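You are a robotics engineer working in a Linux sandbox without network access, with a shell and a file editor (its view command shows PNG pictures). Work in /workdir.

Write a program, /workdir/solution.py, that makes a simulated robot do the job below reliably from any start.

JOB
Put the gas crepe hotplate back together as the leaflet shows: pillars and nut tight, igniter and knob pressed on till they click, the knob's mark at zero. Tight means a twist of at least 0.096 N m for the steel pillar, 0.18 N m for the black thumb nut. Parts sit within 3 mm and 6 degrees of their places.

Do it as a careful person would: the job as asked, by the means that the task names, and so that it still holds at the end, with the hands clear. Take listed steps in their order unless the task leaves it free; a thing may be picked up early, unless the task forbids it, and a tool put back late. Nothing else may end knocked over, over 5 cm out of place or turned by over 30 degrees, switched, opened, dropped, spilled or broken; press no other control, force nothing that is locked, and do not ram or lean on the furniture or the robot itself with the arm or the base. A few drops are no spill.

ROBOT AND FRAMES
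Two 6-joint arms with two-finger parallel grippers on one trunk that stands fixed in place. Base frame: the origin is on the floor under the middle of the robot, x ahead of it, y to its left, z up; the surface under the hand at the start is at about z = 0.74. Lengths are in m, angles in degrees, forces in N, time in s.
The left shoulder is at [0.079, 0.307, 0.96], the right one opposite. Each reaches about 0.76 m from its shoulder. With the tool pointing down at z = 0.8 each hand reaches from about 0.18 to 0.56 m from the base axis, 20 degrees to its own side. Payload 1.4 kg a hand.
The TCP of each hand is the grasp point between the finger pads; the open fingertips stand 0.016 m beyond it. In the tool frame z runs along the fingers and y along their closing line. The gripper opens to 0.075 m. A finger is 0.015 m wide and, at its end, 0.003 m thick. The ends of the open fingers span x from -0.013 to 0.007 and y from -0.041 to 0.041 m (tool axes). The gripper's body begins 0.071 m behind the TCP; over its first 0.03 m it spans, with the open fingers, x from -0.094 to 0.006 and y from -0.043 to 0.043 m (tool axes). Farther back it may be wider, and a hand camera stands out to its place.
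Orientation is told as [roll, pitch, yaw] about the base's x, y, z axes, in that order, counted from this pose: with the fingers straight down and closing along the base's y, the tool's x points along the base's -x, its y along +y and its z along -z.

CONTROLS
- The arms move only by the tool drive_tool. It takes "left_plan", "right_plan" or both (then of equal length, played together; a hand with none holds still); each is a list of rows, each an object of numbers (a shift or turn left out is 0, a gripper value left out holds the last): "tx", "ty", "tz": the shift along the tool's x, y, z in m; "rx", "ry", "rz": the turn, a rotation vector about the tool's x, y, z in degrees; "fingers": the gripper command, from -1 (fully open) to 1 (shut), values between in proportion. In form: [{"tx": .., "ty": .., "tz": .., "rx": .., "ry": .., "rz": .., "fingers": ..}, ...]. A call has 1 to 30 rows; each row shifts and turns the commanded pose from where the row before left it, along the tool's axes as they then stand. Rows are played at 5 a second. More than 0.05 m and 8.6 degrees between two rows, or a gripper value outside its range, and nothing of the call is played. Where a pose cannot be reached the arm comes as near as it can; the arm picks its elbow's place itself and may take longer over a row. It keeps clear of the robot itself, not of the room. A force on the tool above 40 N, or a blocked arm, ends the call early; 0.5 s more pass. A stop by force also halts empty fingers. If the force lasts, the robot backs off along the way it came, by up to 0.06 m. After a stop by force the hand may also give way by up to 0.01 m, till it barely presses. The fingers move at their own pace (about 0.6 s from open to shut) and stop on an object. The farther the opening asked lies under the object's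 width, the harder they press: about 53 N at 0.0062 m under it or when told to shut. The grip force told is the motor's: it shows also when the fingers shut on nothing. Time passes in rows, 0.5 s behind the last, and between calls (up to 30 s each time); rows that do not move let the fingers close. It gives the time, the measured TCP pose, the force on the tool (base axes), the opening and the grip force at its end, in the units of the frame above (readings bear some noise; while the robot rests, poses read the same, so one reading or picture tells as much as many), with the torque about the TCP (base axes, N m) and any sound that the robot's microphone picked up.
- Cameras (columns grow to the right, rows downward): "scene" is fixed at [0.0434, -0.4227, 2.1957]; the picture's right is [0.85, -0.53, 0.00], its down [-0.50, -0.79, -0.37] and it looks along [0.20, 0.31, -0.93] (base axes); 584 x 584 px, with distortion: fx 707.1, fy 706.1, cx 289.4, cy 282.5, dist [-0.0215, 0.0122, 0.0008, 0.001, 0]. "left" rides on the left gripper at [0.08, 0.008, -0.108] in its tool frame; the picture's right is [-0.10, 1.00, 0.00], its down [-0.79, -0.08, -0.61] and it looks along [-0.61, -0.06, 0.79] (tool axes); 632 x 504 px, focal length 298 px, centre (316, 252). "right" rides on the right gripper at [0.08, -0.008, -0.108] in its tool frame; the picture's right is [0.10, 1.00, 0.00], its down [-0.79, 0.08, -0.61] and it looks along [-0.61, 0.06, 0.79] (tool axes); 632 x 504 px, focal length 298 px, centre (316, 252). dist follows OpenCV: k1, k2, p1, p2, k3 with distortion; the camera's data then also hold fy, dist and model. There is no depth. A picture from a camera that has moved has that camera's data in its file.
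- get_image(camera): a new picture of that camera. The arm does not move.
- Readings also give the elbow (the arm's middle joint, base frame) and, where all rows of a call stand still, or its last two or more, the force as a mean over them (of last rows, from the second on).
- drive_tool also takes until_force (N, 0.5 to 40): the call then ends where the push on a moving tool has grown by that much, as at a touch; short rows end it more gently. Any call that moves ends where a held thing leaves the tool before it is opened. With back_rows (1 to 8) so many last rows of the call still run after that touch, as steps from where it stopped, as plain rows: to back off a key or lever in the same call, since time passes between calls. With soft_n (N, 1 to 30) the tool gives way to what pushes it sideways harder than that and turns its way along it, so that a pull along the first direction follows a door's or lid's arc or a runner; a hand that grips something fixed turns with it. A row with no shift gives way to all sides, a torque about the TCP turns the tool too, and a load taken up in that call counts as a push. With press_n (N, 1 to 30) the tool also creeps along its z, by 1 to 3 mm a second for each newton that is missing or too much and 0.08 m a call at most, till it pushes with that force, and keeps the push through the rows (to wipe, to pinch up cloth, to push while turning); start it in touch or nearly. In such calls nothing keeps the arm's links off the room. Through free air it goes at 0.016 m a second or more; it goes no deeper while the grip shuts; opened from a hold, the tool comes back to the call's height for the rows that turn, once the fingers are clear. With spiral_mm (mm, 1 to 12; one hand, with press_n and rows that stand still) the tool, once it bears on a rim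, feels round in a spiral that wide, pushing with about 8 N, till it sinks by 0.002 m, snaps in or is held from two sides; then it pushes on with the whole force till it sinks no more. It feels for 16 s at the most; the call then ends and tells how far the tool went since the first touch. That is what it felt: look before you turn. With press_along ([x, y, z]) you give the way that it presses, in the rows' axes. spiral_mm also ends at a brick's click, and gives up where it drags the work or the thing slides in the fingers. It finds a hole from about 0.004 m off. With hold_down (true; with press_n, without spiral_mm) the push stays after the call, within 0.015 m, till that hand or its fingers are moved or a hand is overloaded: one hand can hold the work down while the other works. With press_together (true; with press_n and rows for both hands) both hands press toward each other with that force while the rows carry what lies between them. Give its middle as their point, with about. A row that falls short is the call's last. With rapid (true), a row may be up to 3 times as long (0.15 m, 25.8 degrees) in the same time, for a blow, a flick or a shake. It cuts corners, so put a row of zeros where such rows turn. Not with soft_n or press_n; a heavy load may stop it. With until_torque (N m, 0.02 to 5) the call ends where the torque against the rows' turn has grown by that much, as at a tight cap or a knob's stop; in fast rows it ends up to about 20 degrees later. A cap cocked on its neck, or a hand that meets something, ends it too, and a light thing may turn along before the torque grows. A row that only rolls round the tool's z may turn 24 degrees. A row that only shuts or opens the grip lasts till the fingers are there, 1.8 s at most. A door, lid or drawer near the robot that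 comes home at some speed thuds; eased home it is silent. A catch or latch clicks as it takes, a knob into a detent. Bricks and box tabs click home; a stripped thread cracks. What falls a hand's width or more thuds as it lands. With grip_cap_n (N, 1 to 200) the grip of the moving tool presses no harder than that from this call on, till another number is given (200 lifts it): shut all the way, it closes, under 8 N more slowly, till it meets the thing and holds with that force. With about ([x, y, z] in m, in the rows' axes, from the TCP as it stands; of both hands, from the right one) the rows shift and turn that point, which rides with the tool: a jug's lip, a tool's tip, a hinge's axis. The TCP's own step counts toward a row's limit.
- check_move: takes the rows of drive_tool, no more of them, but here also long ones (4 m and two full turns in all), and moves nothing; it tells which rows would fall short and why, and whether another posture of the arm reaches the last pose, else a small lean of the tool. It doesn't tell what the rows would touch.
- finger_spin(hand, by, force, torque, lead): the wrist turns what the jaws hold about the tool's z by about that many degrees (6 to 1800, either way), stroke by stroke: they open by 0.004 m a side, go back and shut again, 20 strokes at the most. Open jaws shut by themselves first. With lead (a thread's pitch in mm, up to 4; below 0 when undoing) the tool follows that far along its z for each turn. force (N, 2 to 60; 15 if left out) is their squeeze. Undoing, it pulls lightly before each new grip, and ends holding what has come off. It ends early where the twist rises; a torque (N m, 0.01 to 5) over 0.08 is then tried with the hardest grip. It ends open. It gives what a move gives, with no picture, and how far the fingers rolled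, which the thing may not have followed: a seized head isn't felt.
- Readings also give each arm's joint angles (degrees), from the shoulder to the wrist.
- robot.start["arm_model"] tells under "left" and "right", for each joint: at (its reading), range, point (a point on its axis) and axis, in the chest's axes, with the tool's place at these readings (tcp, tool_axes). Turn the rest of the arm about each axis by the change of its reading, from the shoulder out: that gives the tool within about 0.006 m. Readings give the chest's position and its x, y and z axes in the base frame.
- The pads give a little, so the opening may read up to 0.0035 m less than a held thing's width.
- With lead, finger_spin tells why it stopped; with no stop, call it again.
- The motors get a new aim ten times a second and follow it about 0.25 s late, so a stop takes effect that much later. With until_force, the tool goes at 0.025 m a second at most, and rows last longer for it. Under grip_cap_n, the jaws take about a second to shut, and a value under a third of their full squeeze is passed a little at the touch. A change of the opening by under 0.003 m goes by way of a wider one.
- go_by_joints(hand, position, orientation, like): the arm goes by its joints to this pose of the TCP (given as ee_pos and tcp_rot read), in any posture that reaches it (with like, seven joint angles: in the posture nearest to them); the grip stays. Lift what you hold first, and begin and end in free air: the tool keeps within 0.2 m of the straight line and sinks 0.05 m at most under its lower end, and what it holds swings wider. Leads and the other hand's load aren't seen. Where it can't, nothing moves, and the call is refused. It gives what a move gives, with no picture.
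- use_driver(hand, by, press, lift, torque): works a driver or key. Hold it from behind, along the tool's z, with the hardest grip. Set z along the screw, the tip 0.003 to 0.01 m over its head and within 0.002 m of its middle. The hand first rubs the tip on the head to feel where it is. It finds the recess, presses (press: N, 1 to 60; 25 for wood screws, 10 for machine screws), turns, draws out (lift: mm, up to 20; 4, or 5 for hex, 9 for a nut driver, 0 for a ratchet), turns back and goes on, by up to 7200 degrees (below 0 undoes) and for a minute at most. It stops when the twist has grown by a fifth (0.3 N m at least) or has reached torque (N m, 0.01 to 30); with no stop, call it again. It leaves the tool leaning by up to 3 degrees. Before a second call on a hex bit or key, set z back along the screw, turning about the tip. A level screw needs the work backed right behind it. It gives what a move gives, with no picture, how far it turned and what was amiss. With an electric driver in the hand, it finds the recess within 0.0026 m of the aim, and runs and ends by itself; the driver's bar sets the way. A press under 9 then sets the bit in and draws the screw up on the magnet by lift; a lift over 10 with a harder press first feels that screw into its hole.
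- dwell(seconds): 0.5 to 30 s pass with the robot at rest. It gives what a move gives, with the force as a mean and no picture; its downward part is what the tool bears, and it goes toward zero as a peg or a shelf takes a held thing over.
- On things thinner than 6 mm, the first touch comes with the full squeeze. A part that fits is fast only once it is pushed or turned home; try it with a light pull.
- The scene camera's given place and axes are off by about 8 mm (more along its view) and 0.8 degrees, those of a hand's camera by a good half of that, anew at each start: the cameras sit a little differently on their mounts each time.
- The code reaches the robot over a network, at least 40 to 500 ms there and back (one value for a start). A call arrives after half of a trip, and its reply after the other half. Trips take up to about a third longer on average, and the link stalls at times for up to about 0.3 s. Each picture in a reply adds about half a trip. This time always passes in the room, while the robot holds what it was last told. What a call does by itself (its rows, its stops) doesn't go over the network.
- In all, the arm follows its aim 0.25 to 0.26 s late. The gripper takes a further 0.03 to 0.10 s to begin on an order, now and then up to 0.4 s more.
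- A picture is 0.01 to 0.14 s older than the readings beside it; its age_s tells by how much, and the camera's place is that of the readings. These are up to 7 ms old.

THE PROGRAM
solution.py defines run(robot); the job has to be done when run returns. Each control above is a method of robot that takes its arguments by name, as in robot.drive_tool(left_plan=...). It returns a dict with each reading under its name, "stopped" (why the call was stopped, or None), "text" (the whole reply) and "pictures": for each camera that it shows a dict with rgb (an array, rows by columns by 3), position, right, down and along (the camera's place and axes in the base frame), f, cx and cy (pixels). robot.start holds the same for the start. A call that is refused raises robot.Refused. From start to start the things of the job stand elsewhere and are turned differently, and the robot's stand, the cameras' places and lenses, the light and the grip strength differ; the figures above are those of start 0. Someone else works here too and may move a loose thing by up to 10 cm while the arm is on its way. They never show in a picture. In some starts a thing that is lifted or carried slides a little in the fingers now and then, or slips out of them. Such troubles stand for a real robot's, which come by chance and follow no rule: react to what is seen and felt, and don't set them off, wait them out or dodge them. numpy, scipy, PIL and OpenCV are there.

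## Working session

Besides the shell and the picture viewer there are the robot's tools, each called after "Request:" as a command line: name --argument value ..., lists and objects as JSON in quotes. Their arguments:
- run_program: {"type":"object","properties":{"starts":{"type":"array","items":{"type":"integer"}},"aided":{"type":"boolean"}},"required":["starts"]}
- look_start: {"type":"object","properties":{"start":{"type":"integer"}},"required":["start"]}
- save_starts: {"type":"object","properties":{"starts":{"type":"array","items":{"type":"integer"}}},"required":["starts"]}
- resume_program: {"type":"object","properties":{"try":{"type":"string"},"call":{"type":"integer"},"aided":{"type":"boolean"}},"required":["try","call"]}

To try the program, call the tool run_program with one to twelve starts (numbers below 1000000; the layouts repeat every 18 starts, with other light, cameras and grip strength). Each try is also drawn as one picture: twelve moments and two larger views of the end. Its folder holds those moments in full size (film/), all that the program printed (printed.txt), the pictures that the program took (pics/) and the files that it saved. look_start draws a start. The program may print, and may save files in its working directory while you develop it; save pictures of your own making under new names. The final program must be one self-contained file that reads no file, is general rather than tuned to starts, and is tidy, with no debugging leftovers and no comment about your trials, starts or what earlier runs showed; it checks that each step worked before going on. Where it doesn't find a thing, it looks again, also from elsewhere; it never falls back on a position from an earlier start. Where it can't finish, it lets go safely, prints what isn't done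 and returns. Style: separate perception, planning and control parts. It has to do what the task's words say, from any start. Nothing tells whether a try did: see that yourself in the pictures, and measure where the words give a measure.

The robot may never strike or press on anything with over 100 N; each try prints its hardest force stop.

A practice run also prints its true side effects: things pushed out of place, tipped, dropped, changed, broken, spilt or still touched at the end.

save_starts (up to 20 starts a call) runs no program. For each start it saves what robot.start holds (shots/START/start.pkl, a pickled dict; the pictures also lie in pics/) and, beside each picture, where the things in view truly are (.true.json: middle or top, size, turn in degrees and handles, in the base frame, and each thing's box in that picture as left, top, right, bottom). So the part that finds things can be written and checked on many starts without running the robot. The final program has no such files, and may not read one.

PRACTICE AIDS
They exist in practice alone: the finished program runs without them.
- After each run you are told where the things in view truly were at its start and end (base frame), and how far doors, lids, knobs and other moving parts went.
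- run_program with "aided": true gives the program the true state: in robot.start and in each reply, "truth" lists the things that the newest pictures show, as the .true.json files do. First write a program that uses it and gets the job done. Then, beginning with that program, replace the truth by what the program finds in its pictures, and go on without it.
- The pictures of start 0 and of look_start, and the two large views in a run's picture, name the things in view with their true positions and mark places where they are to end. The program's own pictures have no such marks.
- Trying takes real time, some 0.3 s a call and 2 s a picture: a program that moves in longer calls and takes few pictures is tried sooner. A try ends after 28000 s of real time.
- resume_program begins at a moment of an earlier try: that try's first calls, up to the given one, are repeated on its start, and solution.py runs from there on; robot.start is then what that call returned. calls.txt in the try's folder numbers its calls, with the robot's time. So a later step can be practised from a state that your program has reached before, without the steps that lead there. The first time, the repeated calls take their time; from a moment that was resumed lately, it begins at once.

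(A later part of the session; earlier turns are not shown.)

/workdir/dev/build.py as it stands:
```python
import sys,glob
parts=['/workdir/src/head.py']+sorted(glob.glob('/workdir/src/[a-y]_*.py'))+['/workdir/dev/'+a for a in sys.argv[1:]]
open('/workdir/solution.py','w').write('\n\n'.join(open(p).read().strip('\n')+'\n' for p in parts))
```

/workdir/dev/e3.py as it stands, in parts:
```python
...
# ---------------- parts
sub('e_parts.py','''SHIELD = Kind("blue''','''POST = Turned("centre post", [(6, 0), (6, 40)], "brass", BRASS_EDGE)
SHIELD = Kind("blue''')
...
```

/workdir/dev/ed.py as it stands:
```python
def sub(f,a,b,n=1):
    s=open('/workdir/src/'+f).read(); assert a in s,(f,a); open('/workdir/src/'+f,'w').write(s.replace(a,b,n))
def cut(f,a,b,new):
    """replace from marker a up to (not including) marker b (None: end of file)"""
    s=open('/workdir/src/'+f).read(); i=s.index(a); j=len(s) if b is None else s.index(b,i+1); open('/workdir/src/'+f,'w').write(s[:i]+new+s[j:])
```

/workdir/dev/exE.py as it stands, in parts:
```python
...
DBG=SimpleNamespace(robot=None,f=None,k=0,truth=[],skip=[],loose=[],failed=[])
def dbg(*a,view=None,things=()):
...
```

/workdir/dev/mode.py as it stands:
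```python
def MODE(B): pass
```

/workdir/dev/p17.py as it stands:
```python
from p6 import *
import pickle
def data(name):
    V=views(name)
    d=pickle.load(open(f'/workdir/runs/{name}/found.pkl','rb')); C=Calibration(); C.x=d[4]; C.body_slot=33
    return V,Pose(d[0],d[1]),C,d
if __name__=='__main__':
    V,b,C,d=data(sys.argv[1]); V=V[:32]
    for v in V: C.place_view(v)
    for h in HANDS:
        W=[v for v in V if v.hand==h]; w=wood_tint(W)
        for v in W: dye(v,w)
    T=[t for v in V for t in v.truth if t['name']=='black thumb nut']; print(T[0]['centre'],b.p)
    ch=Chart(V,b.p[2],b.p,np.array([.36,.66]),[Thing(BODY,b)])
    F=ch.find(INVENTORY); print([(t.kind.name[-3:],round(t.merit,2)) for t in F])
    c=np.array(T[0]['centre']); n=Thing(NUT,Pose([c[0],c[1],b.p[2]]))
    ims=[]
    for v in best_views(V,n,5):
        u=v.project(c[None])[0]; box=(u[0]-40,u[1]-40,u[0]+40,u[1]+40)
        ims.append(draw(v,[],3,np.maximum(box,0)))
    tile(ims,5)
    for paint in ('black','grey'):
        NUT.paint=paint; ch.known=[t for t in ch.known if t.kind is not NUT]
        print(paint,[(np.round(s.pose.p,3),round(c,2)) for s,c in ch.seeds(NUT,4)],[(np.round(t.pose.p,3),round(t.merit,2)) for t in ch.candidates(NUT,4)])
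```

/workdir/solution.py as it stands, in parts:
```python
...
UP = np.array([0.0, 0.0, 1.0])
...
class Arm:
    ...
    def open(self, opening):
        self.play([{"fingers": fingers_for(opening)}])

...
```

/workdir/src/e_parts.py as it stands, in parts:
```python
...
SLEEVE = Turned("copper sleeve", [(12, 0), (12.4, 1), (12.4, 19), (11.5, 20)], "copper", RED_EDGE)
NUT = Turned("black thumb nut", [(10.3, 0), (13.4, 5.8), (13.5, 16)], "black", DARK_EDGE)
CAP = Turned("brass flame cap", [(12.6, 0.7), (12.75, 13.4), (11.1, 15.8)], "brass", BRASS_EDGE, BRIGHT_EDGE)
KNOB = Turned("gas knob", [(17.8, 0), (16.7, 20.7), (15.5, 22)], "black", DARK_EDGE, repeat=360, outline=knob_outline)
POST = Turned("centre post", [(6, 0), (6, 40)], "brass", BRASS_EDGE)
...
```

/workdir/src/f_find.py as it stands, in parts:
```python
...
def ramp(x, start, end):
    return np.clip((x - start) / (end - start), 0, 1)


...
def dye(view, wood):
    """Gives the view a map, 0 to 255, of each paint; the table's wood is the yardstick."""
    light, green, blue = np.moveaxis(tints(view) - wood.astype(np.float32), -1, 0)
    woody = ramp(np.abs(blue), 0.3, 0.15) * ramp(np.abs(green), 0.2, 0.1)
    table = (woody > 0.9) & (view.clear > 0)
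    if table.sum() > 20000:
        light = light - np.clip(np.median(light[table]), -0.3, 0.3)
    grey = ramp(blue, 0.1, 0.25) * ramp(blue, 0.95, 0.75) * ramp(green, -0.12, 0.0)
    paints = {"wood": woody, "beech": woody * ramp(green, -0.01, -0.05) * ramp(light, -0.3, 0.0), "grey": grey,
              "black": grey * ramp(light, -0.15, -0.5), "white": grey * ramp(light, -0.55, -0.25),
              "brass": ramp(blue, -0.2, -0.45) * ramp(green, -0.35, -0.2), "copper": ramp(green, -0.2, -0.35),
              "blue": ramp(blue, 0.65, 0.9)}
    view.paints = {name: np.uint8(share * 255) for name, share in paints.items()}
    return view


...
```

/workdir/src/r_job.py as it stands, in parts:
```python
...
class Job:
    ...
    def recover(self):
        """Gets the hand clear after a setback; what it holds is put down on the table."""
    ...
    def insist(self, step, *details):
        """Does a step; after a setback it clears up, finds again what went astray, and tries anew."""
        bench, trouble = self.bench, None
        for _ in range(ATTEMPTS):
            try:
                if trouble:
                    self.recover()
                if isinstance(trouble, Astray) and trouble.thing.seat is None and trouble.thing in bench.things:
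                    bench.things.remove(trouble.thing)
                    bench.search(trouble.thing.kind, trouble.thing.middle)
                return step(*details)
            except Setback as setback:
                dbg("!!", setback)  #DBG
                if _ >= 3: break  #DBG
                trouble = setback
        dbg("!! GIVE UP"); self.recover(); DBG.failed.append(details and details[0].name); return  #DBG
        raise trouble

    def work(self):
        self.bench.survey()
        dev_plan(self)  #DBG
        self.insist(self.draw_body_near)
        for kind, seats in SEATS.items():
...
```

View /workdir/view/a.png

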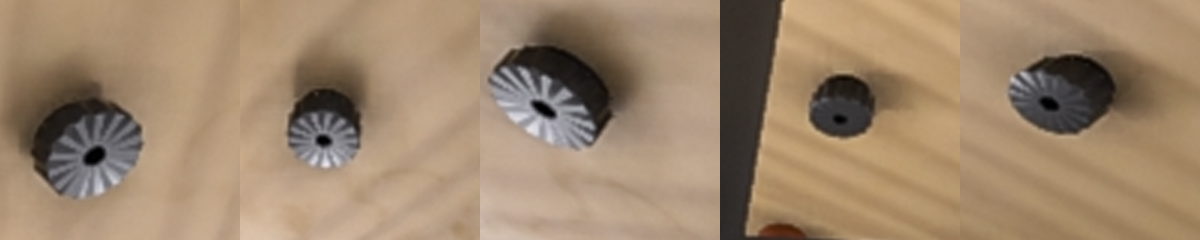

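```bash
cd /workdir && diff <(sed -n '/^def dye/,/^def unhidden/p;/^class Chart/,/^def best_set/p' runs/018_start107/solution.py) <(sed -n '/^def dye/,/^def unhidden/p;/^class Chart/,/^def best_set/p' src/f_find.py); grep -c get_image runs/018_start107/calls.txt; head -90 runs/018_start107/calls.txt | grep -c get_image
```

```text
17,100c17
< def fit_thing(thing, views, spread, reaches=(5, 3, 2), others=(), pivot=None):
<     """Lays a thing's outline on the edges in the views. The spread is that of its shift (mm) and turn (degrees)
<     about its middle, or about a pivot and along the pivot's axes.
< 
<     Returns the thing in its new pose, the share of its outline that lies on edges, and how many samples were in sight."""
<     pivot = pivot or Pose(thing.middle)
<     from_pivot = pivot.inv() @ thing.pose
< 
<     def moved(x):
<         return pivot @ Pose().nudged(x) @ from_pivot
< 
<     def outline(eye):
<         whole = thing.kind.outline(eye)
<         for other in others:
<             there = other.pose.inv() @ thing.pose
<             whole = whole.where(~hidden_by(other.kind.solids, there.apply(whole.points), there.apply(eye)))
<         return whole
< 
<     sights = [(view, outline, lambda x, camera=view.camera.inv(): camera @ moved(x)) for view in views]
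<     x, _, agree, count = fit_edges(sights, np.zeros(6), 0, spread, reaches)
<     return Thing(thing.kind, moved(x)), agree / max(count, 1), count
< 
< 
< def seek_thing(thing, view, spread, others=(), pivot=None):
<     """As fit_thing in one view, for a thing that may be far off: it also starts from the best of many guesses."""
<     pivot = pivot or Pose(thing.middle)
<     nudges = np.random.default_rng(0).normal(size=(400, 6)) * spread * 1.5
<     guesses = [pivot @ Pose().nudged(x) @ pivot.inv() @ thing.pose for x in nudges]
<     outline = thing.kind.outline(thing.pose.inv().apply(view.camera.p))
<     scores = placement_scores(view, outline, [view.camera.inv() @ pose for pose in guesses], 3)
<     fits = [fit_thing(Thing(thing.kind, pose), [view], spread, (9, 5, 3, 2), others, pivot)
<             for pose in [thing.pose] + [guesses[k] for k in np.argsort(-scores)[:4]]]
<     return max(fits, key=lambda fit: fit[1] + 0.1 * (fit is fits[0]))
< 
< 
< def best_views(views, thing, count):
<     """The views that show the thing from nearest and highest."""
<     points = thing.pose.apply(thing.kind.outline(np.array([0.1, 0.0, 0.3])).points)
< 
<     def worth(view):
<         offset = view.camera.p - thing.pose.p
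<         return view.shows(view.project(points)).mean() * offset[2] / length(offset) ** 2
< 
<     ranked = sorted(((worth(view), k) for k, view in enumerate(views)), reverse=True)[:count]
<     return [views[k] for value, k in ranked if value > max(0.3 * ranked[0][0], 0.5)]
< 
< 
< def turn_thing(thing, views):
<     """The plate or the knob, turned so that its handles or its mark lie on theirs in the views."""
<     outline, step, full = (handles_outline, 2, 14) if thing.kind is PLATE else (mark_outline, 6, 100)
< 
<     def score(pose):
<         return sum(placement_scores(view, outline(pose.inv().apply(view.camera.p)), [view.camera.inv() @ pose], 2, full=full)[0]
<                    for view in views)
< 
<     return Thing(thing.kind, max((thing.pose @ Pose(R=rot_z(turn)) for turn in range(0, thing.kind.repeat, step)), key=score))
< 
< 
< def stances(kind, table):
<     """The ways in which a thing may rest over the origin: poses, and the level at which it shows best."""
<     turns = {BURNER: range(0, 60, 6), BOARD: range(0, 180, 4), LEAFLET: range(-30, 31, 2)}.get(kind, [0])
<     found = [([Pose(UP * table, rot_z(turn)) for turn in turns], table + kind.level)]
<     if kind in (PILLAR, IGNITER):
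<         found.append(([Pose(UP * (table + BOARD_TOP))], table + BOARD_TOP + kind.level))
<         lying = Pose([-kind.body_height / 2, 0, table + 0.011], rot_y(90))
<         found.append(([Pose(R=rot_z(turn)) @ lying for turn in range(0, 180, 12)], table + 0.014))
<     return found
< 
< 
< def clash(first, second):
<     """Whether two things could not both be where they are."""
<     if first.kind.radius > second.kind.radius:
<         first, second = second, first
<     if second.kind in (BOARD, PLATE):
<         return first.pose.tilt < 45 and second.distance(first.pose.raised(0.003).p) < -0.001
<     axis = first.pose.apply(np.outer(np.linspace(0.15, 0.85, 6) * first.kind.height, UP))
<     return second.distance(axis).min() < min(0.6 * first.kind.radius, 0.01)
< 
< 
< def depth_within(border, point):
<     return cv2.pointPolygonTest(border, (float(point[0]), float(point[1])), True)
< 
< 
< class Chart:
---
> def unhidden(outline, pose, eye, others):
103,104d19
<     """Maps of a part of the table from above, put together from several views."""
< 
107,108d21
<     def __init__(self, views, table, middle, reach, known, border=None):
<         self.views, self.table, self.known, self.maps = views, table, [], {}
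111d23
<         self.corner = np.asarray(middle[:2]) - reach
113,114d24
<         self.shape = tuple(int(2 * r / CELL) for r in reach)
<         x, y = (np.float32(self.corner[k] + CELL * np.arange(self.shape[k])) for k in range(2))
117,118d26
<         self.points = np.stack(np.broadcast_arrays(x[:, None], y[None], np.float32(0)), -1)
<         self.clear, self.weights = [view.clear * np.uint8(255) for view in views], []
121d28
<         for view in views:
123,124d29
<             offset = self.points + np.float32(UP * table - view.camera.p)
<             square = np.einsum("ijk,ijk->ij", offset, offset)
127,128d31
<             ahead = offset @ np.float32(view.camera.R[:, 2]) > 0.08
<             self.weights.append(np.float32((view.camera.p[2] - table) / 255) / square * (square < 0.3) * ahead)
131,132d33
<         self.wood = self.level("wood", table)
<         self.border = self.table_border() if border is None else border
135,136d35
<         for thing in known:
<             self.learn(thing)
139d37
< 
141,142d38
<     def table_border(self):
<         """The outline round the large stretches of wood."""
145,146d40
<         wood = cv2.morphologyEx(np.uint8(self.wood > 0.5), cv2.MORPH_OPEN, np.ones((15, 15), np.uint8))
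<         _, labels, stats, _ = cv2.connectedComponentsWithStats(wood)
149d42
<         large = (labels > 0) & (stats[labels, cv2.CC_STAT_AREA] > 0.25 * stats[1:, cv2.CC_STAT_AREA].max())
151,152d43
<         return cv2.convexHull(self.points[large][:, :2].copy())
< 
155,156d45
<     def learn(self, thing):
<         """Takes a thing as known; a tall one is blotted out of the views."""
159d47
<         self.known.append(thing)
161,162d48
<         hull = {BODY: np.r_[circle(PAN_RADIUS, 0.0, ANY_EDGE, 30).points, circle(PAN_RADIUS, PAN_RIM, ANY_EDGE, 30).points],
<                 LEAFLET: np.array(list(itertools.product([0], np.linspace(-0.21, 0.21, 15), np.linspace(0, 0.3, 15)))) @ rot_y(29).T}
165,166d50
<         if thing.kind in hull:
<             for view, clear in zip(self.views, self.clear):
169,170d52
<                 seen = view.camera.inv().apply(thing.pose.apply(hull[thing.kind]))
<                 if (seen[:, 2] > 0.03).any():
173,174d54
<                     cv2.fillConvexPoly(clear, cv2.convexHull(np.int32(view.pixels(seen[seen[:, 2] > 0.03]))), 0)
<             self.maps = {}
177d56
< 
179,180d57
<     def level(self, paint, z):
<         """The mean share of a paint, over the views, on the level plane at height z."""
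183,184d59
<         if (paint, z) not in self.maps:
<             total = np.zeros(self.shape + (2,), np.float32) + np.float32([0, 0.3])
187d61
<             for view, clear, weight in zip(self.views, self.clear, self.weights):
189,190d62
<                 lens = np.array([[view.f, 0, view.centre[0]], [0, view.f, view.centre[1]], [0, 0, 1]])
<                 grid = np.c_[[0, CELL, 0], [CELL, 0, 0], np.r_[self.corner, z] - view.camera.p]
193,194d64
<                 total += weight[..., None] * cv2.warpPerspective(
<                     np.dstack([view.paints[paint] & clear, clear]), lens @ view.camera.R.T @ grid, self.shape[::-1],
197d66
<                     flags=cv2.INTER_LINEAR | cv2.WARP_INVERSE_MAP)
199,200d67
<             self.maps[paint, z] = total[..., 0] / total[..., 1]
<         return self.maps[paint, z]
203,204d69
< 
<     def match(self, kind, pose, z):
207,208d71
<         """For each cell: how much more of its paint a thing there has than its surroundings, which must be wood in part."""
<         half = int((kind.radius + (kind.height / 2 if pose.tilt > 45 else 0) + 0.014) / CELL)
211,212d73
<         steps = np.arange(-half, half + 1) * CELL
<         inside = np.uint8(Thing(kind, pose).distance(np.stack(np.broadcast_arrays(steps[:, None], steps[None], z), -1)) < 0)
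215d75
<         away = cv2.distanceTransform(1 - inside, cv2.DIST_L2, 3) * CELL
217,218d76
<         inside, ring = (np.float32(mask / mask.sum()) for mask in (inside, (away > 0.004) & (away < 0.012)))
<         contrast = cv2.filter2D(self.level(kind.paint, z), -1, inside - ring, borderType=cv2.BORDER_CONSTANT)
221,222d78
<         return contrast * (cv2.filter2D(self.wood, -1, ring, borderType=cv2.BORDER_CONSTANT) > 0.2)
< 
225d80
<     def seeds(self, kind, count):
227,228d81
<         """Likely poses of things of a kind, each with its contrast."""
<         for poses, z in stances(kind, self.table):
231,232d83
<             matches = np.array([self.match(kind, pose, z) for pose in poses])
<             score, left = matches.max(0), count
235d85
<             while left and score.max() > 0.15:
237,238d86
<                 cell = np.unravel_index(np.argmax(score), self.shape)
<                 seed = Thing(kind, poses[int(np.argmax(matches[:, cell[0], cell[1]]))].shifted(self.points[cell]))
241,242d88
<                 if self.possible(seed):
<                     left -= 1
245d90
<                     yield seed, float(score[cell])
247,248d91
<                 cv2.circle(score, (int(cell[1]), int(cell[0])), int(np.clip(kind.radius, 0.016, 0.05) / CELL), 0, -1)
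< 
251,252d93
<     def possible(self, thing):
<         if depth_within(self.border, thing.middle) < -0.004:
255d95
<             return False
257,258d96
<         on_board = thing.pose.tilt < 45 and thing.pose.p[2] > self.table + BOARD_TOP / 2
<         if on_board and not any(other.kind is BOARD and other.distance(thing.pose.p) < 0.005 for other in self.known):
261,262d98
<             return False
<         return not any(clash(thing, other) for other in self.known if other.kind is not BOARD or not on_board)
265d100
< 
267,268d101
<     def candidates(self, kind, count):
<         """Fitted things of a kind with their merits."""
271,272d103
<         found = []
<         for seed, contrast in self.seeds(kind, count):
275d105
<             views, lying, seed_height = best_views(self.views, seed, 5), seed.pose.tilt > 45, seed.pose.p[2]
277,278d106
<             if not views:
<                 continue
281,282d108
<             if kind in (PLATE, KNOB):
<                 seed = turn_thing(fit_thing(seed, views, STANDING, (14, 9, 5) if kind is PLATE else (5, 3))[0], views)
285,286d110
<             ends = [seed, seed.reversed()] if kind is IGNITER and lying else [seed]
<             reaches = (5, 3, 2) if isinstance(kind, Turned) else (14, 9, 5, 3, 2)
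289,290d112
<             thing, share, _ = max((fit_thing(end, views, LYING if lying else STANDING, reaches) for end in ends), key=lambda fit: fit[1])
<             if not lying:
293d114
<                 thing.pose = Pose([*thing.pose.p[:2], seed_height], rot_z(thing.pose.yaw))
295,296d115
<             thing.merit = share * math.sqrt(contrast) * min(1.0, 0.5 + 0.2 * len(views))
<             if thing.merit > LEAST_MERIT:
299,300d117
<                 found.append(thing)
<         return found
303d119
< 
305,306d120
<     def find(self, wanted):
<         """The best set of things that do not clash; wanted lists a kind as often as it is missing."""
309,310d122
<         found = []
<         for paint in dict.fromkeys((kind.paint, isinstance(kind, Turned) or kind) for kind in wanted):
313d124
<             kinds = [kind for kind in wanted if (kind.paint, isinstance(kind, Turned) or kind) == paint]
315,316d125
<             pool = [thing for kind in dict.fromkeys(kinds) for thing in self.candidates(kind, len(kinds) + 2)]
<             pool.sort(key=lambda thing: -thing.merit)
319,320d127
<             for thing in max((best_set([first] + pool, kinds) for first in pool), default=[],
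<                              key=lambda things: sum(thing.merit - 0.2 for thing in things)):
323,324d129
<                 self.learn(thing)
<                 found.append(thing)
327,329d131
<         return found
< 
< 
333,1314d134
< def best_set(pool, kinds):
<     """Takes things in their order, as long as their kind is wanted and they do not clash."""
<     chosen = []
<     for thing in pool:
<         if sum(other.kind is thing.kind for other in chosen) < kinds.count(thing.kind) and not any(clash(thing, other) for other in chosen):
<             chosen.append(thing)
<     return chosen
< 
< 
< # ======================================================================================
< # Planning: free space, paths and places to look from
< # ======================================================================================
< 
< FAR = 0.03
< SIGHT_LINE = np.array([-math.sin(math.radians(20)), 0.0, math.cos(math.radians(20))])
< 
< 
< def finger_balls():
<     """Balls (x, y, z, radius) that fill one finger, y counted from its pad."""
<     balls = []
<     for z, thickness in ((16, 3), (9, 3.6), (1, 4.6), (-9, 6), (-20, 9.5), (-33, 14), (-48, 19), (-64, 23)):
<         r = thickness / 2
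<         front, back = 6 - 0.04 * z - r, -12 - 0.66 * (16 - z) + r
<         balls += [(x, r, z, r) for x in np.linspace(back, front, 2 + int((front - back) / max(7, thickness)))]
<     return np.array(balls) / 1000
< 
< 
< def hand_balls():
<     """Balls that fill the gripper's body, its rail, the camera on its bracket and the wrist."""
<     balls = [(x, y, z, 18) for x in (-76, -55, -33, -12) for y in (-25, 0, 25) for z in (-89, -115, -140)]
<     balls += [(x, y, -84, 13) for x in (-70, -45, -20, 0) for y in (-52, 52)]
<     balls += [(x, y, z, 12) for x, z in ((83, -112), (70, -126)) for y in (-18, -6, 6, 18)]
<     balls += [(48, 0, -135, 14), (24, 0, -140, 16), (-44, 0, -170, 40), (-44, 0, -215, 40)]
<     return np.array(balls) / 1000
< 
< 
< FINGER_BALLS, HAND_BALLS = finger_balls(), hand_balls()
< 
< 
< def gripper_balls(opening):
<     finger = FINGER_BALLS + [0, opening / 2, 0, 0]
<     return np.concatenate([finger, finger * [1, -1, 1, 1], HAND_BALLS])
< 
< 
< def load_balls(kind, in_tool):
<     """Balls round a held thing, in the tool's frame."""
<     if isinstance(kind, Turned):
<         points, radius = np.outer(np.linspace(0.005, kind.height - 0.005, 5), UP), kind.radius
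<     else:
<         points, radius = np.array([bearing(a) * r * kind.radius for a in range(0, 360, 12) for r in (0.3, 0.6, 0.95)]), 0.008
<     return np.c_[in_tool.apply(points), np.full(len(points), radius)]
< 
< 
< class Space:
<     """The table and the things on it, as obstacles."""
< 
<     def __init__(self, table, things):
<         self.table, self.things = table, list(things)
< truncated lines 328-978 >
...share), shift=0.003, turn=0.7, rest=1)
<         arm.move(*column(arm.linkage, start, start.p[2] + 0.03, 0.008), shift=0.01)
<         dbg("lifted", arm.pose.minus(start.raised(0.03)), arm.reply[arm.hand + "_wrist_force"])  #DBG
< 
<     def let_go(self, arm, opening, way=UP):
<         """Opens the fingers and draws them off the part."""
<         arm.relax()
<         arm.open(opening)
<         self.grasp, start = None, arm.pose
<         arm.creep(*[within_reach(arm.linkage, start.shifted(way * height)) for height in np.linspace(0.006, HOVER + 0.005, 9)], rest=1)
< 
<     def release(self):
<         grasp = self.grasp
<         grasp.thing.pose = grasp.pose
<         self.let_go(grasp.arm, grasp.hold.opening, grasp.hold.way_out(grasp.pose, grasp.yaw))
< 
<     def aim_at(self, goal, seated, spread):
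<         """Looks how the part lies in the fingers and, over the body, where its seat truly is."""
<         grasp, bench = self.grasp, self.bench
<         if not grasp.firm:
<             raise Astray(grasp.thing)
<         view = grasp.arm.picture()
<         grasp.refit(view, spread)
<         if seated:
<             matched = bench.sight(grasp.arm, view, grasp.thing, SLACK.get(grasp.thing.kind, 0.0))
<             dbg("sight", matched, "drift", (grasp.arm.drift @ goal).minus(goal), "part", grasp.pose.minus(goal), tru(bench, Thing(grasp.thing.kind, grasp.pose)))  #DBG
<             if grasp.thing.kind is CAP:
<                 goal = self.on_burner(view, goal)
<         return goal
< 
<     def on_burner(self, view, goal):
<         """A cap's seat, moved to the nearest nozzle of the burner as the view shows it."""
<         burner = next(thing for thing in self.bench.things if thing.kind is BURNER)
<         fitted, share, count = fit_thing(burner, [view], (1, 1, 0.2, 0.3, 0.3, 2), (5, 3, 2), self.bench.neighbours(burner))
<         dbg("burner", "%.2f/%d" % (share, count), fitted.pose.minus(burner.pose), view=view, things=[fitted])  #DBG
<         nozzle = min((fitted if share > 0.3 else burner).pose.apply(NOZZLES), key=lambda point: length(point - goal.p))
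<         return Pose([*nozzle[:2], goal.p[2]], goal.R)
< 
<     def lower(self, goal, height):
<         """Lowers the part in stages toward this height over the goal, while it follows. Returns its height."""
<         grasp = self.grasp
<         aimed = grasp.pose.p[2] - goal.p[2]
<         while True:
<             start, aimed = aimed, max(height, aimed - 0.01)
<             steps = np.linspace(start, aimed, 2 + int((start - aimed) / 0.002))[1:]
<             grasp.arm.creep(*[grasp.tool_for(goal.raised(z)) for z in steps])
<             reached = grasp.pose.p[2] - goal.p[2]
<             dbg("lower %.1f" % (aimed * 1000), grasp.pose.minus(goal), grasp.arm.sounds)  #DBG
<             if aimed <= height or reached > aimed + 0.008:
<                 return reached
< 
<     def place(self, goal, seated):
<         """Carries the held part over its goal and lowers it till it sits."""
<         grasp = self.grasp
<         arm, (peg, rest) = grasp.arm, FITS[grasp.thing.kind] if seated else (0.0, 0.0)
<         arm.settle(*self.bench.path(arm, grasp.tool_for(goal.raised(peg + 0.026)), grasp=grasp), tries=1, shift=0.03)
<         goal, arm.sounds = self.aim_at(goal, seated, CARRYING), ""
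<         arm.settle(within_reach(arm.linkage, grasp.tool_for(goal.raised(peg + 0.007))), tries=2, within=1.5)
<         for probe in PROBES:
<             goal = self.aim_at(goal, seated, RESTING)
<             trial = goal.shifted(probe / 1000)
<             arm.settle(grasp.tool_for(trial.raised(peg + 0.004)), within=0.9, shake=0.9)
<             dbg("over", probe, grasp.pose.minus(trial))  #DBG
<             reached = self.lower(trial, rest - 0.006)
<             grasp.thing.pose = grasp.pose
<             if reached < rest + 0.004:
<                 return goal
<             self.aim_at(goal, seated, RESTING)  #DBG
<             arm.creep(*[grasp.tool_for(trial.raised(z)) for z in np.linspace(reached, peg + 0.005, 3 + int(abs(peg - reached) / 0.004))])
<         raise Setback(f"a {grasp.thing.kind.name} does not go on")
< 
<     def click(self, goal):
<         """Presses the held part home, ever harder, till it is heard to click."""
<         grasp, arm = self.grasp, self.grasp.arm
<         for force in (2, 4, 6, 9, 12, 15, 19):
<             if arm.sounds:
<                 break
<             arm.load = (-UP * force, grasp.in_tool.p)
<             arm.creep(*[grasp.tool_for(goal.raised(-0.002))] * 4)
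<             dbg("press", force, grasp.pose.minus(goal), arm.sounds)  #DBG
<         if not arm.sounds:
<             raise Setback(f"a {grasp.thing.kind.name} does not click home")
< 
<     def tighten(self, thing):
<         """Screws a part down stroke by stroke, till it has twice resisted. The fingers slip before the thread is overloaded."""
<         space, (force, tight) = self.bench.space.without(thing), THREADS[thing.kind]
<         plans = {hand: plan_stroke(self.bench.calibration.linkage(hand), thing.kind, thing.pose, space) for hand in HANDS}
<         hand = max(HANDS, key=lambda hand: plans[hand][0] if plans[hand] else -math.inf)
<         if not plans[hand]:
<             raise Setback(f"a {thing.kind.name} cannot be turned")
<         _, hold, first, last = plans[hand]
<         dbg("strokes", hand, first, last, angle_between(hold.tool.R[:, 2], -UP))  #DBG
<         arm = self.reach_round(hand, thing, hold, first)
<         stroke = [hold.at(thing.pose, yaw) for yaw in np.linspace(first, last, 2 + int((first - last) / 13))]
<         pace = dict(turn=16, rapid=True)
< 
<         def swing():
<             arm.move(*stroke[1:], rest=2, **pace)
<             return arm.twist(thing.pose.p)
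< 
<         idle, resisted = swing(), 0
<         for count in range(2 + int(2400 / (first - last))):
<             arm.move(*stroke[::-1], **pace)
<             arm.grip(force)
<             if abs(arm.opening - hold.width) > 0.004:
<                 raise Astray(thing)
<             resisted = resisted + 1 if swing() - idle > tight else 0
<             dbg("stroke", (count + 1) * (first - last), arm.pose.minus(stroke[-1]), "%.2f idle %.2f" % (arm.twist(thing.pose.p), idle), arm.reply[hand + "_moment"][2], "%.1f" % (arm.opening * 1000), arm.sounds)  #DBG
<             if resisted == 2:
<                 self.let_go(arm, hold.opening)
<                 return arm
<             arm.open(hold.opening)
<         raise Setback(f"a {thing.kind.name} does not get tight")
< 
< 
< # ======================================================================================
< # The job, step by step as the leaflet lists it
< # ======================================================================================
< 
< ATTEMPTS = 6
< 
< 
< class Job:
<     def __init__(self, robot):
<         self.bench = Bench(robot)
<         self.hands = Hands(self.bench)
< 
<     def choose_leg(self, kind, seat):
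<         """The next leg of the loose part that is easiest to bring to this seat."""
<         bench = self.bench
<         linkages = {hand: bench.calibration.linkage(hand) for hand in HANDS}
<         loose = [thing for thing in bench.things if thing.kind is kind and thing.seat is None]
<         for thing in sorted(loose, key=lambda thing: (thing.pose.tilt > 45, length(thing.middle - bench.calibration.body.p))):
<             leg = plan_leg(linkages, thing, bench.calibration.body @ seat, bench.space, bench.border)
<             if leg:
<                 return leg
<         raise Setback(f"no {kind.name} is within reach")
< 
<     def carry(self, kind, seat):
<         """Takes a loose part to this seat, or to a stop on its way there."""
<         hands, leg = self.hands, self.choose_leg(kind, seat)
<         thing, arm = leg.thing, self.bench.arms[leg.hand]
<         dbg("==", kind.name, leg.hand, leg.final, "cost %.1f" % leg.cost, "lean %.0f" % angle_between(leg.hold.tool.R[:, 2], -UP), thing.pose.p * 1000)  #DBG
<         hands.pick(leg)
<         goal = hands.place(leg.goal, leg.final)
<         if leg.final and kind in (IGNITER, KNOB):
<             hands.click(goal)
<         hands.release()
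<         thing.pose, thing.seat = (goal.raised(FITS[kind][1] * (kind in THREADS)), seat) if leg.final else (goal, None)
<         self.bench.calibration.bare &= not (leg.final and kind is SHIELD)
<         try:  #DBG
<             hands.watch(arm, thing)
<         except Astray:  #DBG
<             dbg("!! not seen")  #DBG
< 
<     def recover(self):
<         """Gets the hand clear after a setback; what it holds is put down on the table."""
<         bench, hands = self.bench, self.hands
<         arm, grasp = bench.arms[bench.busy], hands.grasp
<         if grasp and grasp.firm:
<             kind, space = grasp.thing.kind, bench.space.without(grasp.thing)
<             spots = [Pose(spot, rot_z(yaw)) for spot in free_spots(kind, space, bench.border, [arm.hand], 8) for yaw in YAWS]
<             costs = tool_costs(arm.linkage, [grasp.tool_for(spot) for spot in spots], gripper_balls(grasp.hold.opening), space)
<             goal = hands.place(spots[int(np.argmin(costs))], False)
<             hands.release()
<             grasp.thing.pose = goal
<         else:
<             hands.let_go(arm, max(arm.opening, grasp.hold.opening if grasp else 0.04))
< 
<     def mount(self, kind, seat):
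<         """Brings a part of this kind to its seat and fastens it."""
<         bench, hands = self.bench, self.hands
<         for _ in range(ATTEMPTS):
<             try:
<                 while not any(thing.seat is seat for thing in bench.things):
<                     self.carry(kind, seat)
<                 thing = next(thing for thing in bench.things if thing.seat is seat)
<                 if kind in THREADS:
<                     if kind in DBG.loose: return  #DBG
<                     arm = hands.tighten(thing)
<                     thing.pose = bench.calibration.body @ seat
<                     hands.watch(arm, thing)
<                 return
<             except Setback as setback:
<                 dbg("!!", setback)  #DBG
<                 if "reach" in str(setback) or "not go on" in str(setback) or "tight" in str(setback): raise  #DBG
<                 self.recover()
<                 if isinstance(setback, Astray) and setback.thing.seat is None:
<                     bench.search(setback.thing)
<         raise Setback(f"a {kind.name} could not be mounted")
< 
<     def work(self):
<         self.bench.survey()
<         dev_plan(self)  #DBG
<         for kind, seats in SEATS.items():
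<             if kind in DBG.skip: continue  #DBG
<             for seat in seats:
<                 self.mount(kind, seat)
< 
< 
< import pickle, time as _time, os
< class Rec:
<     """development wrapper: logs every call and reply; can replay the calls of an earlier try first"""
<     def __init__(s,robot,replay=None,upto=0):
<         s._r=robot; s.start=robot.start; s.Refused=robot.Refused; s._f=open('log.pkl','wb'); s.n=0; s.t=0; s.truth=[]; s.old=[]; s.upto=upto
<         if replay:
<             with open(replay,'rb') as f:
<                 while True:
<                     try: e=pickle.load(f)
<                     except Exception: break
<                     if e[1]!='note' and e[0]<=upto: s.old.append(e)
<             for e in s.old:
<                 for c in e[3]['pictures'].values(): c['rgb']=cv2.imdecode(c['rgb'],1)
<             s.start=s.old[0][3]
<         s._put('start',{},s.start)
<     def _put(s,name,kw,r):
<         s.t=r.get('time_s',s.t); s.truth=r.get('truth',s.truth)
<         r=dict(r); r.pop('arm_model',None)
<         r['pictures']={c:{**p,'rgb':cv2.imencode('.png',p['rgb'])[1]} for c,p in r.get('pictures',{}).items()}
<         pickle.dump((s.n,name,kw,r,_time.time()),s._f); s._f.flush()
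<     def note(s,**kw): s._put('note',kw,{})
<     def __getattr__(s,name):
<         f=getattr(s._r,name)
<         def g(**kw):
<             s.n+=1
<             if s.n<=s.upto:
<                 e=s.old[s.n]; assert e[1]==name,(s.n,e[1],name)
<                 s._put(name,e[2],e[3])
<                 if 'refused' in e[3]: raise s.Refused(e[3]['refused'])
<                 return e[3]
<             try: r=f(**kw)
<             except s.Refused as e: s._put(name,kw,{'refused':str(e)}); raise
<             s._put(name,kw,r); return r
<         return g
< 
< 
< np.set_printoptions(precision=1,suppress=True,linewidth=200)
< DBG=SimpleNamespace(robot=None,f=None,k=0,truth=[],skip=[],loose=[])
< def dbg(*a,view=None,things=()):
<     tag=''
<     if view is not None:
<         DBG.k+=1; tag='#%d'%DBG.k
<         im=cv2.resize(view.rgb.astype(np.uint8),None,fx=2,fy=2,interpolation=cv2.INTER_CUBIC)
<         for t in things:
<             uv=view.project(t.pose.apply(t.kind.outline(t.pose.inv().apply(view.camera.p)).points))
<             for u,ok in zip(uv,view.shows(uv)):
<                 if np.abs(u).max()<3000: cv2.circle(im,tuple(int(x) for x in np.rint(((u+.5)*2-.5)*8)),8,(0,255,0) if ok else (255,0,255),-1,cv2.LINE_AA,3)
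<         os.makedirs('dbg',exist_ok=True); cv2.imwrite('dbg/%03d.jpg'%DBG.k,im[...,::-1],[1,88])
<         DBG.robot.note(k=DBG.k,tag=a[0],camera=(view.camera.p,view.camera.R),mount=(view.mount.p,view.mount.R),things=[(t.kind.name,t.pose.p,t.pose.R) for t in things])
<     print(DBG.robot.n,'%.0fs'%DBG.robot.t,*[np.round(x,2).tolist() if isinstance(x,list) else x for x in a],tag,file=DBG.f,flush=True)
< def tru(bench,thing):
<     """estimate minus truth (mm), both relative to the body"""
<     T=DBG.robot.truth; B=[t for t in T if t['name']=='hotplate body'] or [t for t in DBG.robot.start.get('truth',[]) if t['name']=='hotplate body']
<     L=[t for t in T if t['name']==thing.kind.name]
<     if not B or not L: return ''
<     R=rot_z(B[0]['yaw']+90); b=bench.calibration.body
<     shift=b.p-(np.r_[B[0]['centre'][:2],.74]+R@[.0185,0,0])
<     t=min(L,key=lambda t:length(np.array(t['centre'])+shift-thing.middle))
<     return 'tru %s T%d Y%d z%.0f'%((thing.middle-shift-t['centre'])*1000,t['tilt'],t['yaw'],t['foot_top_z'][0]*1000-740)
< def dev_plan(job):
<     b=job.bench; B=b.calibration.body
<     dbg('survey',len(b.things),'table %.1f'%(b.table*1000),B.p*1000,'%.1f'%B.yaw,' '.join('%s %.2f'%(t.kind.name.split()[-1][:3],t.merit) for t in b.things))
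<     pickle.dump((B.p,B.R,[(t.kind.name,t.pose.p,t.pose.R,t.merit) for t in b.things],b.border,b.calibration.x),open('found.pkl','wb'))
<     MODE(B)
< def run(robot):
<     import traceback
<     robot=DBG.robot=Rec(robot); DBG.f=open('trace.txt','w'); job=Job(robot)
<     try: job.work(); print('done',robot.t)
<     except Exception as e: dbg(traceback.format_exc()); print('FAIL',robot.t,repr(e))
< 
< 
< def MODE(B):
<     if B.p[1]>.1: DBG.skip=[IGNITER,SHIELD,SLEEVE,BURNER,NUT,CAP]; DBG.loose=[PILLAR] if B.p[0]>.43 else []
<     else: DBG.skip=[PILLAR,IGNITER,PLATE]
63
42
```

```bash
cd /workdir/dev && cat > /tmp/e2.py <<'EOF'
from ed import *
sub('f_find.py','''"black": grey * ramp(light, -0.15, -0.5), "white": grey * ramp(light, -0.55, -0.25),
''','''"black": grey * ramp(light, -0.15, -0.5), "glossy black": grey * ramp(light, 0.4, -0.45),
              "white": grey * ramp(light, -0.55, -0.25),
''')
sub('e_parts.py','(13.5, 16)], "black"','(13.5, 16)], "glossy black"')
sub('e_parts.py','(15.5, 22)], "black"','(15.5, 22)], "glossy black"')
EOF
PYTHONPATH=. python3 /tmp/e2.py; sed -i "s/for paint in ('black','grey')/for paint in ('glossy black',)/" p17.py; export OMP_NUM_THREADS=1; python3 p17.py 018_start107 & python3 p6.py 36 38 39 41 43 44 | sed 's/ cap[^ ]* [^ ]*//g' ; wait
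```

```text
[0.609, -0.541, 0.748] [ 0.5462 -0.0862  0.7423]
[('let', 0.5), ('ate', 0.69), ('eld', 0.48), ('ner', 0.54), ('ard', 0.58), ('eve', 0.45), ('nob', 0.5), ('nut', 0.45), ('ter', 0.59), ('lar', 0.55), ('lar', 0.52), ('lar', 0.48), ('cap', 0.7), ('cap', 0.44), ('cap', 0.43), ('cap', 0.4), ('cap', 0.37), ('cap', 0.36)]
glossy black [(array([ 0.596, -0.546,  0.742]), 0.64), (array([ 0.892, -0.686,  0.742]), 0.34), (array([ 0.812, -0.676,  0.742]), 0.23), (array([ 0.866, -0.684,  0.742]), 0.19)] [(array([ 0.598, -0.547,  0.742]), 0.45)]
36 18 lea 0.50[-1] pla 0.66[3] shi 0.58[1] bur 0.57[4] boa 0.55[-1] sle 0.56[4] nut 0.69[3] kno 0.50[-1] pil 0.55L[6] pil 0.66[4] ign 0.49[2] pil 0.37b[4] time 22
38 18 lea 0.52[-1] pla 0.67[1] shi 0.58[2] bur 0.70[2] boa 0.64[-1] sle 0.57[1] nut 0.77[2] kno 0.45[-1] ign 0.63b[1] pil 0.60b[1] pil 0.58[2] pil 0.48[1] time 16
39 18 lea 0.42[-1] pla 0.62[2] shi 0.61[2] bur 0.51[1] boa 0.61[-1] sle 0.58[2] nut 0.69[3] kno 0.43[-1] pil 0.62[3] ign 0.59L[3] pil 0.44[3] pil 0.41[3] time 16
41 18 lea 0.50[-1] pla 0.54[1] shi 0.45[1] bur 0.71[1] boa 0.38[1] sle 0.71[1] nut 0.93[1] kno 0.50[1] pil 0.54[2] pil 0.48[2] ign 0.46[1] pil 0.43[2] time 19
43 18 lea 0.50[-1] pla 0.61[3] shi 0.44[1] bur 0.50[4] boa 0.45[-1] sle 0.51[1] nut 0.59[0] kno 0.58[-1] ign 0.47L[6] pil 0.46[3] pil 0.43b[3] pil 0.43[4] time 19
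44 18 lea 0.50[-1] pla 0.56[3] shi 0.64[2] bur 0.62[1] boa 0.56[-1] sle 0.63[2] nut 0.75[1] kno 0.59[2] ign 0.68b[3] pil 0.60b[4] pil 0.58L[4] pil 0.46L[3] time 17
```

```bash
cd /workdir/dev && cat > /tmp/e3.py <<'EOF'
from ed import *
sub('r_job.py','''                trouble = setback
        dbg("!! GIVE UP"); self.recover(); DBG.failed.append(details and details[0].name); return  #DBG
''','''                trouble = setback
            except Exception:  #DBG
                import traceback; dbg("!! BUG", traceback.format_exc()); break  #DBG
        dbg("!! GIVE UP"); DBG.failed.append(details and details[0].name)  #DBG
        try: self.recover()  #DBG
        except Exception as e: dbg("!! recover", repr(e))  #DBG
        return  #DBG
''')
EOF
PYTHONPATH=. python3 /tmp/e3.py; cd /workdir; python3 dev/build.py rec.py exE.py mode.py && python3 - <<'EOF'
import ast,builtins,sys
src=open('/workdir/solution.py').read(); G={}
exec(compile(src,'s','exec'),G)
# crude undefined-name check
import symtable
def walk(t):
    for s in t.get_symbols():
        if s.is_global() and s.is_referenced() and s.get_name() not in G and not hasattr(builtins,s.get_name()): print('undefined',s.get_name(),t.get_name())
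    for c in t.get_children(): walk(c)
walk(symtable.symtable(src,'s','exec'))
print('ok')
EOF
```

```text
undefined hand top
undefined a top
undefined turn top
undefined yaw top
undefined n top
undefined kind top
ok
```

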